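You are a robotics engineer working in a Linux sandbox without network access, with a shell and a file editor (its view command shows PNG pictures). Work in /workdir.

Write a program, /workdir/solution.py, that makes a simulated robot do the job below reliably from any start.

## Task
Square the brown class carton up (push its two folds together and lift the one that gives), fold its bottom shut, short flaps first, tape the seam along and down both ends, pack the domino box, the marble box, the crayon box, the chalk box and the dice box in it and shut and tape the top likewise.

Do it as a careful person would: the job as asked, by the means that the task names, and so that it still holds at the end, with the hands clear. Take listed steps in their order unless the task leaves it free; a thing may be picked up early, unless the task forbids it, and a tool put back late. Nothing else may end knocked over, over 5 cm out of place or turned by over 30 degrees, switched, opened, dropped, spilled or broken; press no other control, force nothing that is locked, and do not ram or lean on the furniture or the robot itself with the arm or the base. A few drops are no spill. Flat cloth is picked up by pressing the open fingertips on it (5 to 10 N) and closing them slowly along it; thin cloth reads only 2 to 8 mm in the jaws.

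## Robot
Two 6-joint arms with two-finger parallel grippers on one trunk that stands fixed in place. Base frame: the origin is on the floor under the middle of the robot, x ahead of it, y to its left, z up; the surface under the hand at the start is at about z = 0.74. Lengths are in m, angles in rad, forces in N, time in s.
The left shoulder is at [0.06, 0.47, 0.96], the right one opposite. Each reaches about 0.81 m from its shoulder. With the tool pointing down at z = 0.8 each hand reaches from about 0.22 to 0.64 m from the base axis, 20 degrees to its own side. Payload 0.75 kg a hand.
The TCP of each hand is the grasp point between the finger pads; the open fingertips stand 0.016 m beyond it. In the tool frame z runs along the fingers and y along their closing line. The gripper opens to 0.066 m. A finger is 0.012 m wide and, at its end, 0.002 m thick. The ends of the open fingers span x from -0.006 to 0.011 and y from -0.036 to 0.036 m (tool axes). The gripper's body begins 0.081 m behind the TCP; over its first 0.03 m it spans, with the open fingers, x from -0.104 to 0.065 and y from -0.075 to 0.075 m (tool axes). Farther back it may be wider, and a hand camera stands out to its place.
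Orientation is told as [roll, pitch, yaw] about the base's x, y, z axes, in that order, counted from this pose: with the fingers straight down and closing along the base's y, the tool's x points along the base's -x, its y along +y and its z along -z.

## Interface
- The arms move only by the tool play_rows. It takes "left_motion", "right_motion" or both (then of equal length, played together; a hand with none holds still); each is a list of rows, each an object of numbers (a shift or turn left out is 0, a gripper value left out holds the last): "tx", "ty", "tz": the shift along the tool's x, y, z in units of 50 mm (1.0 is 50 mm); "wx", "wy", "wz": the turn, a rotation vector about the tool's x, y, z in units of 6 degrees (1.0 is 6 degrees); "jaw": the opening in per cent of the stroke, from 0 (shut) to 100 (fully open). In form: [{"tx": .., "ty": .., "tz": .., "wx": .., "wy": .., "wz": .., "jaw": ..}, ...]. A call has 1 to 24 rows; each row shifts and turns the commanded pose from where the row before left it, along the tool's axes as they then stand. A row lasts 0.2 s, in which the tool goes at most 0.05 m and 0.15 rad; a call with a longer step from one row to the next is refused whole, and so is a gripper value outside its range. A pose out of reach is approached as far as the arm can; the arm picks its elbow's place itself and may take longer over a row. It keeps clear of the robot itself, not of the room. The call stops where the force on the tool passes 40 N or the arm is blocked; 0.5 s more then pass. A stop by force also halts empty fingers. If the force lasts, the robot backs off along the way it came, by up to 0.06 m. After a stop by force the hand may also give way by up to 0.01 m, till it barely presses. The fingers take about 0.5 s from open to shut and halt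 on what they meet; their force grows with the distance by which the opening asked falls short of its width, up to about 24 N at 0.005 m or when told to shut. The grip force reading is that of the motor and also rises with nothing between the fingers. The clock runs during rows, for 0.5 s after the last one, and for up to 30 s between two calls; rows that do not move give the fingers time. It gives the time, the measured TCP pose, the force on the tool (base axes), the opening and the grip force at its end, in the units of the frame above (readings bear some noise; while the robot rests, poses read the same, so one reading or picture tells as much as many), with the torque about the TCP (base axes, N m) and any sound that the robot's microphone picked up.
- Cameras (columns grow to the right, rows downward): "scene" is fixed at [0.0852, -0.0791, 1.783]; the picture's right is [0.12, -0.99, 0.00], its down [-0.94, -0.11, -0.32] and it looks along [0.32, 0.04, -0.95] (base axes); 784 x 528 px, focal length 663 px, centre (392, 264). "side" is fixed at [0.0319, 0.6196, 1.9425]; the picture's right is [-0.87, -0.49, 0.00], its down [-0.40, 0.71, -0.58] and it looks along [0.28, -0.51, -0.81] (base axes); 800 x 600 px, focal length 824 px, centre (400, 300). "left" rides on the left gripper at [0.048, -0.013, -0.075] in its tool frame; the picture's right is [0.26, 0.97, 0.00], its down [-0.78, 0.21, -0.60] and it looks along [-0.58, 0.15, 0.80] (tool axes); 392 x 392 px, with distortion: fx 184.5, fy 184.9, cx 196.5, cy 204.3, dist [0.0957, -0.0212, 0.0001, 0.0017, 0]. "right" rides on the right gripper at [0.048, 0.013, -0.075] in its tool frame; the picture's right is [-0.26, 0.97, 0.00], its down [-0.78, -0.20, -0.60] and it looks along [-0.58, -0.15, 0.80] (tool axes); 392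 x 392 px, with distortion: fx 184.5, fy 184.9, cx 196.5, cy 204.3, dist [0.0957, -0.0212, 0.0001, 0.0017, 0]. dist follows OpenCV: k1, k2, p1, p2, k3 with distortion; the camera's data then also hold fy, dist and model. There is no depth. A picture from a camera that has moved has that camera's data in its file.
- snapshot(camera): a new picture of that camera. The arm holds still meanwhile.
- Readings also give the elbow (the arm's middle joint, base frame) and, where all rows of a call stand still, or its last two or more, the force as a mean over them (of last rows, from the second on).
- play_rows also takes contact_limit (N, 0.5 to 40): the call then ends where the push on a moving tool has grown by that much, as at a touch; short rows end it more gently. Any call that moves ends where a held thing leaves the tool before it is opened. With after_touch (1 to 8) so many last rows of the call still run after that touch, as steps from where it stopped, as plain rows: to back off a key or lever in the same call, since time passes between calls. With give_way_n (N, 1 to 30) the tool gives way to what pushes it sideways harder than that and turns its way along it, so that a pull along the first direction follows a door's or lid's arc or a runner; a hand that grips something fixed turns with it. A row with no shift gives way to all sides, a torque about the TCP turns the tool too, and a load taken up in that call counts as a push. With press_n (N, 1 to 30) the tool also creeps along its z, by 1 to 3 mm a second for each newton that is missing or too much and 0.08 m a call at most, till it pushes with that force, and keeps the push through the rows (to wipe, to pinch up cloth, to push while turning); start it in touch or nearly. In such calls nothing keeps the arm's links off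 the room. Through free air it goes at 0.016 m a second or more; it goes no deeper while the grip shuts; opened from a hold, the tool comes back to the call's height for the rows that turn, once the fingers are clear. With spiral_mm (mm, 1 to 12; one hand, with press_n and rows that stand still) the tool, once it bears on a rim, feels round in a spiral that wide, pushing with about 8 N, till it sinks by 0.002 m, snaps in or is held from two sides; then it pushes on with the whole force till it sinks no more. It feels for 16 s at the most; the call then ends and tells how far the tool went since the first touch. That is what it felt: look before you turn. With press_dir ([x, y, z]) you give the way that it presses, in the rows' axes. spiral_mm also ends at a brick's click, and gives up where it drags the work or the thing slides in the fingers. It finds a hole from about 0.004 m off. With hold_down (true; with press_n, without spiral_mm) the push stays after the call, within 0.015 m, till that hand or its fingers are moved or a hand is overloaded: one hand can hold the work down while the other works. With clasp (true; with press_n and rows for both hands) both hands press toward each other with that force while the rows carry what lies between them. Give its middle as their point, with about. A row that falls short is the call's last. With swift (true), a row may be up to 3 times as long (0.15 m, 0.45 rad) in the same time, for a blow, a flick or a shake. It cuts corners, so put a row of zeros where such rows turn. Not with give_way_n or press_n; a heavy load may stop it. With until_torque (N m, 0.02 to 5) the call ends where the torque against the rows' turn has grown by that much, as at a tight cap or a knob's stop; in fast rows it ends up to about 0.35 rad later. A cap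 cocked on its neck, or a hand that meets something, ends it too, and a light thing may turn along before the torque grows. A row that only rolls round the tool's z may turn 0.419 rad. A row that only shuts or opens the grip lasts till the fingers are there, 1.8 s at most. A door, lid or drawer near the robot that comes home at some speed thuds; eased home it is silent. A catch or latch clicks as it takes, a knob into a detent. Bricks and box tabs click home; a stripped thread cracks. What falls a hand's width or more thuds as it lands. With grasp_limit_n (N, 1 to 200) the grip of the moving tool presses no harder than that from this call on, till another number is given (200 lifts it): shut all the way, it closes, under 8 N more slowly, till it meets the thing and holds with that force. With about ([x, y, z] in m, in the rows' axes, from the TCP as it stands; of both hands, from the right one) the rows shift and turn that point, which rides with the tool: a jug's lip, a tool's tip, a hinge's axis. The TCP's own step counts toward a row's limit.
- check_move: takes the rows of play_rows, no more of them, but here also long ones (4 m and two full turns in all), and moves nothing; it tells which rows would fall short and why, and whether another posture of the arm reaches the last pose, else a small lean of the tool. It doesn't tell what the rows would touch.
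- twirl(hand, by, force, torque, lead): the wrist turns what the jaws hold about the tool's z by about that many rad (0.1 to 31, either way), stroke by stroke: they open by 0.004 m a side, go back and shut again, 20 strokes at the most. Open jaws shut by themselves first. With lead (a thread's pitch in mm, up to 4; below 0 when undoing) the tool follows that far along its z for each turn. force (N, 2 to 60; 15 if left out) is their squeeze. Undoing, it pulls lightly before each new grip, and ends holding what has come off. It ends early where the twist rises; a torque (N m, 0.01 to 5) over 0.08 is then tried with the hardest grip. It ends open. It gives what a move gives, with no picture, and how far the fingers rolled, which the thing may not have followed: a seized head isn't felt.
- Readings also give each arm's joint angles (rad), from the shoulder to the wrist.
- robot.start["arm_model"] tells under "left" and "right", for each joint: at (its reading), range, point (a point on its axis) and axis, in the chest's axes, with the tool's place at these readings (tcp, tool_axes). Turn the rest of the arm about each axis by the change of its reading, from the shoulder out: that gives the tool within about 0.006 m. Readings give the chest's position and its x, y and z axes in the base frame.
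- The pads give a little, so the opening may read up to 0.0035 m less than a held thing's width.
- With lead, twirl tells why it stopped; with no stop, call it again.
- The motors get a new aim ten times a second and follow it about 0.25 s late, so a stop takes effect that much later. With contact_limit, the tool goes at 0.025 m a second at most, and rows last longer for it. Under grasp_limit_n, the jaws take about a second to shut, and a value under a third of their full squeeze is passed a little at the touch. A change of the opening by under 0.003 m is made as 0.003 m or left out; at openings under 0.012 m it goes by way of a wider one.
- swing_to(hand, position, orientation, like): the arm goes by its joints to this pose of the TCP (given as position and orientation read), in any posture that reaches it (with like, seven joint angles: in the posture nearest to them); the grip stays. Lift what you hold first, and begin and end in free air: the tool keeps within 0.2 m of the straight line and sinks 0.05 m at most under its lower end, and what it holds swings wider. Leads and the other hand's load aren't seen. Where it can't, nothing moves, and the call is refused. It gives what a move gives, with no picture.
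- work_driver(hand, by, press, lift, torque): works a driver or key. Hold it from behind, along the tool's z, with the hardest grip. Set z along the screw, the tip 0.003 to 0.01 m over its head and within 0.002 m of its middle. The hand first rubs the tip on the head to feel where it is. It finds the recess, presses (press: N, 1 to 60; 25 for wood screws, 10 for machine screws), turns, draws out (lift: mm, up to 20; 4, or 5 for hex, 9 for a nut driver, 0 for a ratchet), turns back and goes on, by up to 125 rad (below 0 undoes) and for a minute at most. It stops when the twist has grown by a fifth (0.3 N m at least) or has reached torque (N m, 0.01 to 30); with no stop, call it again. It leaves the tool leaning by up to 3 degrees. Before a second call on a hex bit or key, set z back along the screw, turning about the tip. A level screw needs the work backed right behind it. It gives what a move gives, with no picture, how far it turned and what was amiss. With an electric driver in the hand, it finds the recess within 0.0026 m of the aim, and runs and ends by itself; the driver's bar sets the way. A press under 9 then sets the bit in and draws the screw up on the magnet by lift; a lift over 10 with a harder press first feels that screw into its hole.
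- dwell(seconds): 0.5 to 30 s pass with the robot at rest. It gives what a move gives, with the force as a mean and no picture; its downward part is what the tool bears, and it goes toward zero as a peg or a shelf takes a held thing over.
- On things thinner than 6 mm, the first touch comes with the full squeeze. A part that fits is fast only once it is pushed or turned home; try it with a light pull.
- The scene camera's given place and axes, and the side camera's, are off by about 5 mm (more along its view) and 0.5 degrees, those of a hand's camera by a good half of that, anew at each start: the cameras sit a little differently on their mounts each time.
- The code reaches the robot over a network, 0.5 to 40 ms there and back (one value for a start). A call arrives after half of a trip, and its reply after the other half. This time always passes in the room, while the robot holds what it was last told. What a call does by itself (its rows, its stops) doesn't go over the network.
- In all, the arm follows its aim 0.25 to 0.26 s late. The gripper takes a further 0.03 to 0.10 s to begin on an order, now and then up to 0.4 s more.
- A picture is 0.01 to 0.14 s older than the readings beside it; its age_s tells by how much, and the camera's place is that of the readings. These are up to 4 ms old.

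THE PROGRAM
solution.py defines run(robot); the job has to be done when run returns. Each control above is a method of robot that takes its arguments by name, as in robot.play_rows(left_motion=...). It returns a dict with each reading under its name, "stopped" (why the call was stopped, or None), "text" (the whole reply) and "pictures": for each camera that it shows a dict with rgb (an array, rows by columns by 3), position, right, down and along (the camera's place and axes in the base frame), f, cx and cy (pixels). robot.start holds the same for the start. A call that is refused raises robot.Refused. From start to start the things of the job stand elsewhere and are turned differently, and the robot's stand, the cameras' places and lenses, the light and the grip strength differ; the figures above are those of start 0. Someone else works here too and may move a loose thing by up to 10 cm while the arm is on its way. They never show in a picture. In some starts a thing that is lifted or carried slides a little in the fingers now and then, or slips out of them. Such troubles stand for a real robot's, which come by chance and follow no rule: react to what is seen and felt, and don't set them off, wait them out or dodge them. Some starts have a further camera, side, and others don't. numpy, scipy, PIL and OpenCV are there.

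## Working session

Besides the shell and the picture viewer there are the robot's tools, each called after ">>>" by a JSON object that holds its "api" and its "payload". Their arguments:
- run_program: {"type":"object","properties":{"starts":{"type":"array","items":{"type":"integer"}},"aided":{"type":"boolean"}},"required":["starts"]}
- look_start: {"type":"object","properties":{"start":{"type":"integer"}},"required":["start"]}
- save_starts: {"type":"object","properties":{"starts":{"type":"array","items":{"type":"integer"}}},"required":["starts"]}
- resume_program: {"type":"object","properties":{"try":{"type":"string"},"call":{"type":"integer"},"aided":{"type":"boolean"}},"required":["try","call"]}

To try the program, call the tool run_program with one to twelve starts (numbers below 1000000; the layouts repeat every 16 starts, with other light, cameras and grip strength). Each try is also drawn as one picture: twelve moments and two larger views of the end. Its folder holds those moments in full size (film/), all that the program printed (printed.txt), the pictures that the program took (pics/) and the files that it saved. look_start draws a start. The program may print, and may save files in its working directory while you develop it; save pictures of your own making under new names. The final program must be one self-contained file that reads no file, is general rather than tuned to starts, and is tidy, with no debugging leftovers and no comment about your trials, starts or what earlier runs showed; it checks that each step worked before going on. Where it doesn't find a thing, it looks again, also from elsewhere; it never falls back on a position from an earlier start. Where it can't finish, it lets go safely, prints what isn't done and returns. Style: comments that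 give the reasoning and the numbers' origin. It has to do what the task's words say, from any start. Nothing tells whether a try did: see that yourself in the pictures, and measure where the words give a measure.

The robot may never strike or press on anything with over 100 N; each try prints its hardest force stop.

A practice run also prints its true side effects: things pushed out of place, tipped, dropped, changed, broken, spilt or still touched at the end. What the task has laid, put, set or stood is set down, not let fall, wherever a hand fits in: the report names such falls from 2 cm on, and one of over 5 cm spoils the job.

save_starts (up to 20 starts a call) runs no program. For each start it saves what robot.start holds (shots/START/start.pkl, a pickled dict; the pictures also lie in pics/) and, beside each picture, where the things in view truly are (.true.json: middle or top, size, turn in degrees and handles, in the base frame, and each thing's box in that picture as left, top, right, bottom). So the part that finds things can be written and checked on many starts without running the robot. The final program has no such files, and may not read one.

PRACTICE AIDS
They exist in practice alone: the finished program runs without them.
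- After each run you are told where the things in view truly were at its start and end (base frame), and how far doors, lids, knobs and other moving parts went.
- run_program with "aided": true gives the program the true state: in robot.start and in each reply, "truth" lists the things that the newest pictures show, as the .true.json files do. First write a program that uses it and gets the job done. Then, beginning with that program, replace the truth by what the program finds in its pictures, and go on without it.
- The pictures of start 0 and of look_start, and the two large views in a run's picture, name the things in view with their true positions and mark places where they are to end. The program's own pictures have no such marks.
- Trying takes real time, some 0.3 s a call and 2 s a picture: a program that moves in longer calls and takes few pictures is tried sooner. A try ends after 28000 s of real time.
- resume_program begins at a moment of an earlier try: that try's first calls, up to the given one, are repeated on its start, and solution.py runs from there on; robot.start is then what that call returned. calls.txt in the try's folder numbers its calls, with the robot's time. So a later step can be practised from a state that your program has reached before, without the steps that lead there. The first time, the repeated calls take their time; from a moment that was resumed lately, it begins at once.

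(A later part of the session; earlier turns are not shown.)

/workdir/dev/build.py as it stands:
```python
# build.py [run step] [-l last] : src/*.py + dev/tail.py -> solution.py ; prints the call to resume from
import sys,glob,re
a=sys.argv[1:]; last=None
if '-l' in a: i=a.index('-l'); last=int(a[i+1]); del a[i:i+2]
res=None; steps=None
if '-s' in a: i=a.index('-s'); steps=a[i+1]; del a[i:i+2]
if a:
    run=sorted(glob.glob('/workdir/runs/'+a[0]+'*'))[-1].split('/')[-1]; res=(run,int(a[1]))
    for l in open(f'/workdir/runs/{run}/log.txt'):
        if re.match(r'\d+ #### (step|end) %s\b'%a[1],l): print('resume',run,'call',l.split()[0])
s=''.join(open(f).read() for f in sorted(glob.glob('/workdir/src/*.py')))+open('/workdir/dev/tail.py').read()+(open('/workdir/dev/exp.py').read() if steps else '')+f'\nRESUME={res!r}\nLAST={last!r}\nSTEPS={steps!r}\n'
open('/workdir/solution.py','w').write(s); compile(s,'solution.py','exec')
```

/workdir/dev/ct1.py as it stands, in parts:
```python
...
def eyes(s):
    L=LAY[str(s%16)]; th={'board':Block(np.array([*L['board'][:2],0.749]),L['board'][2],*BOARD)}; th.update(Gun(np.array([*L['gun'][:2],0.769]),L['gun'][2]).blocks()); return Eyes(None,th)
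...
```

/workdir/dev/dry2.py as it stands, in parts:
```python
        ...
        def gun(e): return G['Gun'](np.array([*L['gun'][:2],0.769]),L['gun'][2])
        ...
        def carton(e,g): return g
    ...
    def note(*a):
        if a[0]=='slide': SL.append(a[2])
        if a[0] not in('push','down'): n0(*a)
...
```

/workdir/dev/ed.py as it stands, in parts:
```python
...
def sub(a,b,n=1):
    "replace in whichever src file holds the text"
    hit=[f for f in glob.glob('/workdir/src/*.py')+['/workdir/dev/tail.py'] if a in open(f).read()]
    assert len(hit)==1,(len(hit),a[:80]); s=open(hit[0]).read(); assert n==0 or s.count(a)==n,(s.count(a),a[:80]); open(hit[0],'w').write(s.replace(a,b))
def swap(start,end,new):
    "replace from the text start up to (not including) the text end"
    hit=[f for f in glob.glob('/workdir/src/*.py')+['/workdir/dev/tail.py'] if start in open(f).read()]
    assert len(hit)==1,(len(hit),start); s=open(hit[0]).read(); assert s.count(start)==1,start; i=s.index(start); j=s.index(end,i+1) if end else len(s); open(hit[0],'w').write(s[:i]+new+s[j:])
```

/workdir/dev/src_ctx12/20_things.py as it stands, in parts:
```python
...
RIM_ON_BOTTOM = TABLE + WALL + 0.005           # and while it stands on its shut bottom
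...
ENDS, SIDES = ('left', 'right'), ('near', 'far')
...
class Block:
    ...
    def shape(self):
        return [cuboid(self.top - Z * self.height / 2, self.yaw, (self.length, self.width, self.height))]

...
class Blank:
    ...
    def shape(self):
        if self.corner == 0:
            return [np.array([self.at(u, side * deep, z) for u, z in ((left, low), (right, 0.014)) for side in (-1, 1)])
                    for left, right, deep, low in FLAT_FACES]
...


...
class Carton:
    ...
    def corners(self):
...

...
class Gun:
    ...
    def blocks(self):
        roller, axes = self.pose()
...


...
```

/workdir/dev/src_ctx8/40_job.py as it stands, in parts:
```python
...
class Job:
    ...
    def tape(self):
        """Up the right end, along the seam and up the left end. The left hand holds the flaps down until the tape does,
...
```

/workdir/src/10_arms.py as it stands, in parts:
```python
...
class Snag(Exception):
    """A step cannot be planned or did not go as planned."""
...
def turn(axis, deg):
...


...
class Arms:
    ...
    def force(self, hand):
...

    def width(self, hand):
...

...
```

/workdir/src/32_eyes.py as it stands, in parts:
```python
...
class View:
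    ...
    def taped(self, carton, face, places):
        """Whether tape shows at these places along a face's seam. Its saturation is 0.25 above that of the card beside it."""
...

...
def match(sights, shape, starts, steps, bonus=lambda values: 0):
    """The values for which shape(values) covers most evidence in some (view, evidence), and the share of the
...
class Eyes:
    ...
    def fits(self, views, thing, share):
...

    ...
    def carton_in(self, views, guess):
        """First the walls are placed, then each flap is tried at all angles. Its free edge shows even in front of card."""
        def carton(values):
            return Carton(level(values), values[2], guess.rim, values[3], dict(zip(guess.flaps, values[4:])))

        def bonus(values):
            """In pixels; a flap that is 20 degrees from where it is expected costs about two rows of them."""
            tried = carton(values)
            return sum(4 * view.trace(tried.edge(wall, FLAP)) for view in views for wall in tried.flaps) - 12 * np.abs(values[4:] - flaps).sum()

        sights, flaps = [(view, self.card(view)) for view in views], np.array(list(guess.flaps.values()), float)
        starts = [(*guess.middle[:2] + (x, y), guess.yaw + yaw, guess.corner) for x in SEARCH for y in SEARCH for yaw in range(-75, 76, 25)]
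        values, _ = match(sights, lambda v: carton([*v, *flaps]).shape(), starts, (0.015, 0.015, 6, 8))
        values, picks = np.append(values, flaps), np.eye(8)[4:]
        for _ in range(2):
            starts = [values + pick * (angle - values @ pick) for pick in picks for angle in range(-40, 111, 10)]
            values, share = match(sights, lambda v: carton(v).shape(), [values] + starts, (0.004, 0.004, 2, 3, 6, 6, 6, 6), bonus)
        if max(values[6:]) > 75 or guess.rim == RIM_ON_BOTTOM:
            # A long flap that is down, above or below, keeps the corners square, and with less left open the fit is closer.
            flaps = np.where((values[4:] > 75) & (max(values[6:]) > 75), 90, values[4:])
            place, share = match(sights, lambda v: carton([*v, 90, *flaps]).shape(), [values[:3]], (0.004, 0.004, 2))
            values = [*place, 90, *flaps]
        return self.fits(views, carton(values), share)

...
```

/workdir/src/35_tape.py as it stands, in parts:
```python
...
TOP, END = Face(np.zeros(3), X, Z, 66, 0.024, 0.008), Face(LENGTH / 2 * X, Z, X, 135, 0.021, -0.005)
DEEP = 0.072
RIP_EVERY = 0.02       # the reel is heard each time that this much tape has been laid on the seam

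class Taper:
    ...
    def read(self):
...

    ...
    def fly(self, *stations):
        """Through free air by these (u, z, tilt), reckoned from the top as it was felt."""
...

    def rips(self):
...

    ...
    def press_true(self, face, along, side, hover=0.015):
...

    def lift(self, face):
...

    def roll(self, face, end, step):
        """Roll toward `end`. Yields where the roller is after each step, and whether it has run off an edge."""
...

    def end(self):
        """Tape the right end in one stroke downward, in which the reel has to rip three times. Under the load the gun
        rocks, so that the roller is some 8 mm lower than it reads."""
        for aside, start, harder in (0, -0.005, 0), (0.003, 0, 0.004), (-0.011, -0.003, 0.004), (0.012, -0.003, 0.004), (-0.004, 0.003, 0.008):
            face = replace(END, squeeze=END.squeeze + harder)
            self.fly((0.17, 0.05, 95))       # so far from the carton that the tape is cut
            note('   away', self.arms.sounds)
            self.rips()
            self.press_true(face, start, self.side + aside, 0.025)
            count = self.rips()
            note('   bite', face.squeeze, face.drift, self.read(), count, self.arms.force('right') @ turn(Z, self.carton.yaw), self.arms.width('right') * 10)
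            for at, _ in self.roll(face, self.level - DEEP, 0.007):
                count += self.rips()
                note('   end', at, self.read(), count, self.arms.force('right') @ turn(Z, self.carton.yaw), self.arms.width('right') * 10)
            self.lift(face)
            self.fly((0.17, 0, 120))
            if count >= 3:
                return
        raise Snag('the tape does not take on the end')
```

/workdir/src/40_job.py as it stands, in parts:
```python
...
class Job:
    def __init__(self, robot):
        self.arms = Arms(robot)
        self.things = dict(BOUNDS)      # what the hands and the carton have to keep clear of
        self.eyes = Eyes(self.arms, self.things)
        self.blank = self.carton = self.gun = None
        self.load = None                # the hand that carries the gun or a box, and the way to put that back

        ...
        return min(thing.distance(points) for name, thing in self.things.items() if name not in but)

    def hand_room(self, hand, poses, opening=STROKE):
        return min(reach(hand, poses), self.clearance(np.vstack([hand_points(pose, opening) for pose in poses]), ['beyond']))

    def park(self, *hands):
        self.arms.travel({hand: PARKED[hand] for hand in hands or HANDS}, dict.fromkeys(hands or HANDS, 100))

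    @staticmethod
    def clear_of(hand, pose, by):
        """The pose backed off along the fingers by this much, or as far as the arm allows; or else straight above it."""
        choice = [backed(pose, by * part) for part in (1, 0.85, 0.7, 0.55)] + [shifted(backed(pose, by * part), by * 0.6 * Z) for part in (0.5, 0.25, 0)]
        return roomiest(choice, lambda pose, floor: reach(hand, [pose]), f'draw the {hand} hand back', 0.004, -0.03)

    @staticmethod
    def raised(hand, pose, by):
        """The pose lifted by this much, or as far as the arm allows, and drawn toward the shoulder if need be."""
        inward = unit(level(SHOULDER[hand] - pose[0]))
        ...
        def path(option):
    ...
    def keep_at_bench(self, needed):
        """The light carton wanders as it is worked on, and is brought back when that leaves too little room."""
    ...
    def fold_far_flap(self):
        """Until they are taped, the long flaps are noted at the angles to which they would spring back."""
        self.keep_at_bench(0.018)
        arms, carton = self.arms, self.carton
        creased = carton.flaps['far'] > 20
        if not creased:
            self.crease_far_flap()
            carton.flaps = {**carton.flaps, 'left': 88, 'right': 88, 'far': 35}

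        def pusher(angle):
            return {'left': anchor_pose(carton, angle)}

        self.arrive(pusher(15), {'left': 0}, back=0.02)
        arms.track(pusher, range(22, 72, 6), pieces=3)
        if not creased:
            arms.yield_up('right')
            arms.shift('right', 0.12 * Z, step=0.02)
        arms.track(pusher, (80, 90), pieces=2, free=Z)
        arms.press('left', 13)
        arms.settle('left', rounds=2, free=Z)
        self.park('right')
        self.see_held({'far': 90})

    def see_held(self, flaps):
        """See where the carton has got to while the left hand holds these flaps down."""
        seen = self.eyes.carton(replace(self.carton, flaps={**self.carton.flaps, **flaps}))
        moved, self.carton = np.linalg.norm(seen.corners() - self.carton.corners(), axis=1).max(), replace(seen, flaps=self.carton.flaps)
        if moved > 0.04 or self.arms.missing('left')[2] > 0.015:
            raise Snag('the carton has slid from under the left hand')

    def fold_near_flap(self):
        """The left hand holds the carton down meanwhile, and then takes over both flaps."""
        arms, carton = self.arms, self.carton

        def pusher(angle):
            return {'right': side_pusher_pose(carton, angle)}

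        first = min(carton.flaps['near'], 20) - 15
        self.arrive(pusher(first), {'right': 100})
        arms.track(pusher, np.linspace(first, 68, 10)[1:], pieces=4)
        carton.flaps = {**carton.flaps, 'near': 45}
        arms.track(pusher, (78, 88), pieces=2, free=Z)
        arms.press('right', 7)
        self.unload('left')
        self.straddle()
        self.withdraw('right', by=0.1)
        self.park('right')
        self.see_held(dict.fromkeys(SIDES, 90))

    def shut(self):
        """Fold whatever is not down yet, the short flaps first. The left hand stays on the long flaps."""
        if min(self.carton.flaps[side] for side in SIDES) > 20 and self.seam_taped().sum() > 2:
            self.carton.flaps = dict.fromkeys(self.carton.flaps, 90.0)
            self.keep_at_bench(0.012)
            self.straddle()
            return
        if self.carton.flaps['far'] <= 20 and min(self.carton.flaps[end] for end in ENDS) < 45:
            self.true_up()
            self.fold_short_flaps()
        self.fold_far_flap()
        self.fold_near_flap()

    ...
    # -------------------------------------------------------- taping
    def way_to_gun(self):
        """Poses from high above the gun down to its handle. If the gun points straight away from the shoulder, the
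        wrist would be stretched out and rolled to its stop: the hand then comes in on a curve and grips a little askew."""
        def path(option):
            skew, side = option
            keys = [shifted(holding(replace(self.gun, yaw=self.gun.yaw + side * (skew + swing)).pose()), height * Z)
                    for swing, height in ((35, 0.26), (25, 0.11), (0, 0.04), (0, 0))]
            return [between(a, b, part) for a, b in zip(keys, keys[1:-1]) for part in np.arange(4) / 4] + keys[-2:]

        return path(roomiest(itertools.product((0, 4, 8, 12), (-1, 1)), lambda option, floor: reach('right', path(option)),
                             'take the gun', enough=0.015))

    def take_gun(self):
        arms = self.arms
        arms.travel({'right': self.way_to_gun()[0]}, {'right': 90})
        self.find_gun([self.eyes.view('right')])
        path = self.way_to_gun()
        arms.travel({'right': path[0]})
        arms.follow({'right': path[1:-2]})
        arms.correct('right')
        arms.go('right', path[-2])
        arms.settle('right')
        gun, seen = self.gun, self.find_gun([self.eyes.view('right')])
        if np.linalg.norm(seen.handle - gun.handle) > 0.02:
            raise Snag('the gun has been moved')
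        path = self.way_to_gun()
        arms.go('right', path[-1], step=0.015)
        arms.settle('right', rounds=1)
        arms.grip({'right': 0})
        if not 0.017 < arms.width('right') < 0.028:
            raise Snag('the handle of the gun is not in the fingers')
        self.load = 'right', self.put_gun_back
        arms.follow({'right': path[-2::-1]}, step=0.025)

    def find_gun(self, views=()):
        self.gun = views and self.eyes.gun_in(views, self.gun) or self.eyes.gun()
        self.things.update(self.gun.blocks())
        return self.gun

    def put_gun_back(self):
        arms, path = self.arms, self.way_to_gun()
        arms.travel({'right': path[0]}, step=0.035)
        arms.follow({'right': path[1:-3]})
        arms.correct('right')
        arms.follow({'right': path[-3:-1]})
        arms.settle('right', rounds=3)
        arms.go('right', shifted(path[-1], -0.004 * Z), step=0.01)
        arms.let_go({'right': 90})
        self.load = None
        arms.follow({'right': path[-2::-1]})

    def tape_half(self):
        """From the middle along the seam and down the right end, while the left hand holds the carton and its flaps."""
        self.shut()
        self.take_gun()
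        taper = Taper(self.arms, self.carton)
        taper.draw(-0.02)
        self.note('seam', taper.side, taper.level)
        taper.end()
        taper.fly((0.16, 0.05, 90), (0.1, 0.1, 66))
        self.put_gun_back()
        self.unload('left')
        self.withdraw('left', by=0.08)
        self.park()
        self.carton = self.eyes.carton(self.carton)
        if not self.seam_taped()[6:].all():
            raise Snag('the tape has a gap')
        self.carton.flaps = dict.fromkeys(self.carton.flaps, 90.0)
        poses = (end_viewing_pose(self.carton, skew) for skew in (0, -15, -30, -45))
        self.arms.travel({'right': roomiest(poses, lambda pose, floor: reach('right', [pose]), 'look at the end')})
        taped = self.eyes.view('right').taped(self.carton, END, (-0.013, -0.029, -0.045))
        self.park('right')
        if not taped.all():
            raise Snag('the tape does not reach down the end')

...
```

View /workdir/v/m.png

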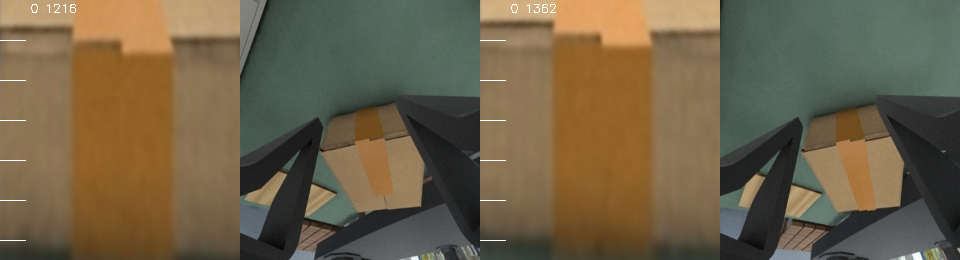

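```bash
cd /workdir; python3 - <<'E'
import sys; sys.path.insert(0,'/workdir/dev')
from ed import *
sub("DEEP = 0.072\n","")
swap("    def end(self):",None,'''    def end(self, higher):
        """Tape the upper half of the right end in one stroke downward; the lower half takes the other side's tape.
        Under the load the gun rocks, so that the roller is some 6 mm lower than it reads."""
        for aside, harder in (0, 0), (-0.004, 0.004), (-0.014, 0.004), (0.011, 0.004), (0, 0.008):
            face = replace(END, squeeze=END.squeeze + harder)
            self.fly((0.17, 0.05, 95))
            self.rips()
            self.press_true(face, higher - 0.003, self.side + aside, 0.025)
            count = self.rips()
            note('   bite', face.squeeze, face.drift, self.read(), count, self.arms.force('right') @ turn(Z, self.carton.yaw), self.arms.width('right') * 10)
            for at, _ in self.roll(face, self.level - 0.037 - higher, 0.006):
                count += self.rips()
                note('   end', at, self.read(), count, self.arms.force('right') @ turn(Z, self.carton.yaw), self.arms.width('right') * 10)
            self.lift(face)
            self.fly((0.17, 0, 120))
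            if count >= 2:
                return
        raise Snag('the tape does not take on the end')
''')
sub("        taper.end()\n","        taper.end(0.004 * self.short_ends)\n")
sub("""        if not taped.all():
            raise Snag('the tape does not reach down the end')""","""        self.short_ends = 0 if taped.all() else self.short_ends + 1
        if self.short_ends:
            raise Snag('the tape does not reach down the end')""")
sub("(-0.013, -0.029, -0.045))","(-0.011, -0.03, -0.048))")
sub("""        self.carton.flaps = dict.fromkeys(self.carton.flaps, 90.0)
        poses = (end""","        poses = (end")
sub("""            self.carton.flaps = dict.fromkeys(self.carton.flaps, 90.0)
            self.keep_at_bench(0.012)""","            self.keep_at_bench(0.012)")
sub("        self.load = None                # the hand","        self.gun_home = None            # where the gun is put back\n        self.short_ends = 0             # how often running the tape on an end has been too short\n        self.load = None                # the hand")
sub('''        """Until they are taped, the long flaps are noted at the angles to which they would spring back."""
''','')
sub("{**carton.flaps, 'left': 88, 'right': 88, 'far': 35}","{**carton.flaps, 'left': 90, 'right': 90, 'far': 35}")
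sub("self.see_held({'far': 90})","self.see_held('far')")
sub("self.see_held(dict.fromkeys(SIDES, 90))","self.see_held('near')")
swap("    def see_held(self, flaps):","        if moved > 0.04",'''    def see_held(self, side):
        """See where the carton has got to, now that the left hand holds this flap down."""
        before, self.carton = self.carton, self.eyes.carton(replace(self.carton, flaps={**self.carton.flaps, side: 90}))
        moved = np.linalg.norm(self.carton.corners() - before.corners(), axis=1).max()
''')
sub("if moved > 0.04 or","if moved > 0.05 or")
swap("        values, picks = np.append(values, flaps), np.eye(8)[4:]","        return self.fits(views, carton(values), share)",'''        values, picks, folded = np.append(values, flaps), np.eye(8)[4:], guess.flaps['far'] > 20
        # Folded flaps lie within the outline, where they are hard to see. They are known by touch instead.
        for _ in range(0 if folded else 2):
            starts = [values + pick * (angle - values @ pick) for pick in picks for angle in range(-40, 111, 10)]
            values, _ = match(sights, lambda v: carton(v).shape(), [values] + starts, (0.004, 0.004, 2, 3, 6, 6, 6, 6), bonus)
        if folded or guess.rim == RIM_ON_BOTTOM:
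            # Long flaps that are down, above or below, keep the corners square, and with less left open the fit is closer.
            rest = [90, *values[4:]]
            place, share = match(sights, lambda v: carton([*v, *rest]).shape(), [values[:3]], (0.004, 0.004, 2))
            values = [*place, *rest]
''')
sub("            values, _ = match(sights, lambda v: carton(v).shape(), [values] + starts","            values, share = match(sights, lambda v: carton(v).shape(), [values] + starts")
# the gun goes back to where it was found
sub("    def way_to_gun(self):","    @staticmethod\n    def way_to(gun):")
sub("replace(self.gun, yaw=self.gun.yaw + side * (skew + swing))","replace(gun, yaw=gun.yaw + side * (skew + swing))")
sub("arms, path = self.arms, self.way_to_gun()","arms, path = self.arms, self.way_to(self.gun_home)")
sub("self.way_to_gun()","self.way_to(self.gun)",0)
sub("""        self.things.update(self.gun.blocks())
""","""        # It lands up to 1 cm from where it is put, which must not add up; farther off, someone has given it a new place.
        if not self.gun_home or np.linalg.norm(self.gun.handle - self.gun_home.handle) > 0.035:
            self.gun_home = self.gun
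        self.things.update(self.gun.blocks())
""")
E
grep -n "way_to" src/40_job.py | head; python3 dev/build.py; cat dev/dry2.py | head -30
```

```text
470:    def way_to(gun):
484:        arms.travel({'right': self.way_to(self.gun)[0]}, {'right': 90})
486:        path = self.way_to(self.gun)
495:        path = self.way_to(self.gun)
513:        arms, path = self.arms, self.way_to(self.gun_home)
# dry run of the built solution.py on all layouts with perfect arms and eyes that confirm the guess
import sys,os,pickle,json,glob,tempfile,time,numpy as np
os.environ['DRY']='1'; src=open('/workdir/solution.py').read(); LAY=json.load(open('/workdir/dev/layouts.json'))
def dry(s):
    os.chdir(tempfile.mkdtemp()); G={'__name__':'sol'}; exec(compile(src,'solution.py','exec'),G); G['RESUME']=None
    from scipy.spatial.transform import Rotation as Rot
    L=LAY[str(s)]; H=G['HANDS']
    class Fake:
        class Refused(Exception): pass
        def __init__(f):
            f.r=dict(pickle.load(open(f'/workdir/shots/{s}/start.pkl','rb'))); f.start=dict(f.r)
            f.cmd={h:(np.array(f.r[h+'_position']),Rot.from_euler('xyz',f.r[h+'_orientation']).as_matrix()@G['TOOL_DOWN']) for h in H}; f.n=0
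        def out(f): return dict(f.r,text='',stopped=None)
        def play_rows(f,**k):
            for h in H:
                for r in k.get(h+'_motion') or []:
                    p,R=f.cmd[h]; p=p+R@np.array([r[x] for x in ('tx','ty','tz')])*0.05; R=R@Rot.from_rotvec(np.radians(6)*np.array([r[x] for x in ('wx','wy','wz')])).as_matrix(); f.cmd[h]=p,R
                    q0=np.array(f.r[h+'_joint angles'])[[0,1,3,4,5,6]]; q=G['inverse'](h,(p,R),q0)
                    if np.abs(q-q0).max()>0.5 or (q<G['JOINT_LOW']).any() or (q>G['JOINT_HIGH']).any(): G['note']('JUMP',h,q0,q)
                    f.r[h+'_joint angles']=list(np.insert(q,2,0)); f.r[h+'_position']=list(p); f.r[h+'_orientation']=list(Rot.from_matrix(R@G['TOOL_DOWN']).as_euler('xyz'))
                    if 'jaw' in r: f.r[h+'_grip_width']=max(0.003,r['jaw']*0.00066)
                f.n+=1; f.r[h+'_contact_force']=[0,-30*(f.n%6==0),10*f.n]
            f.r['time_s']+=0.5+0.2*len(next(iter(k.values())))
            return f.out()
        def dwell(f,seconds): f.r['time_s']+=seconds; return f.out()
    class E:
        def __init__(e,arms): e.b=None
        def goods(e):
            o={n:G['Block'](np.array([*L[n][:2],0.749+z[2]]),L[n][2],*z[:2]) for n,z in G['BOXES'].items()}
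            o['board']=G['Block'](np.array([*L['board'][:2],0.749]),L['board'][2],0.24,0.26); return o
```

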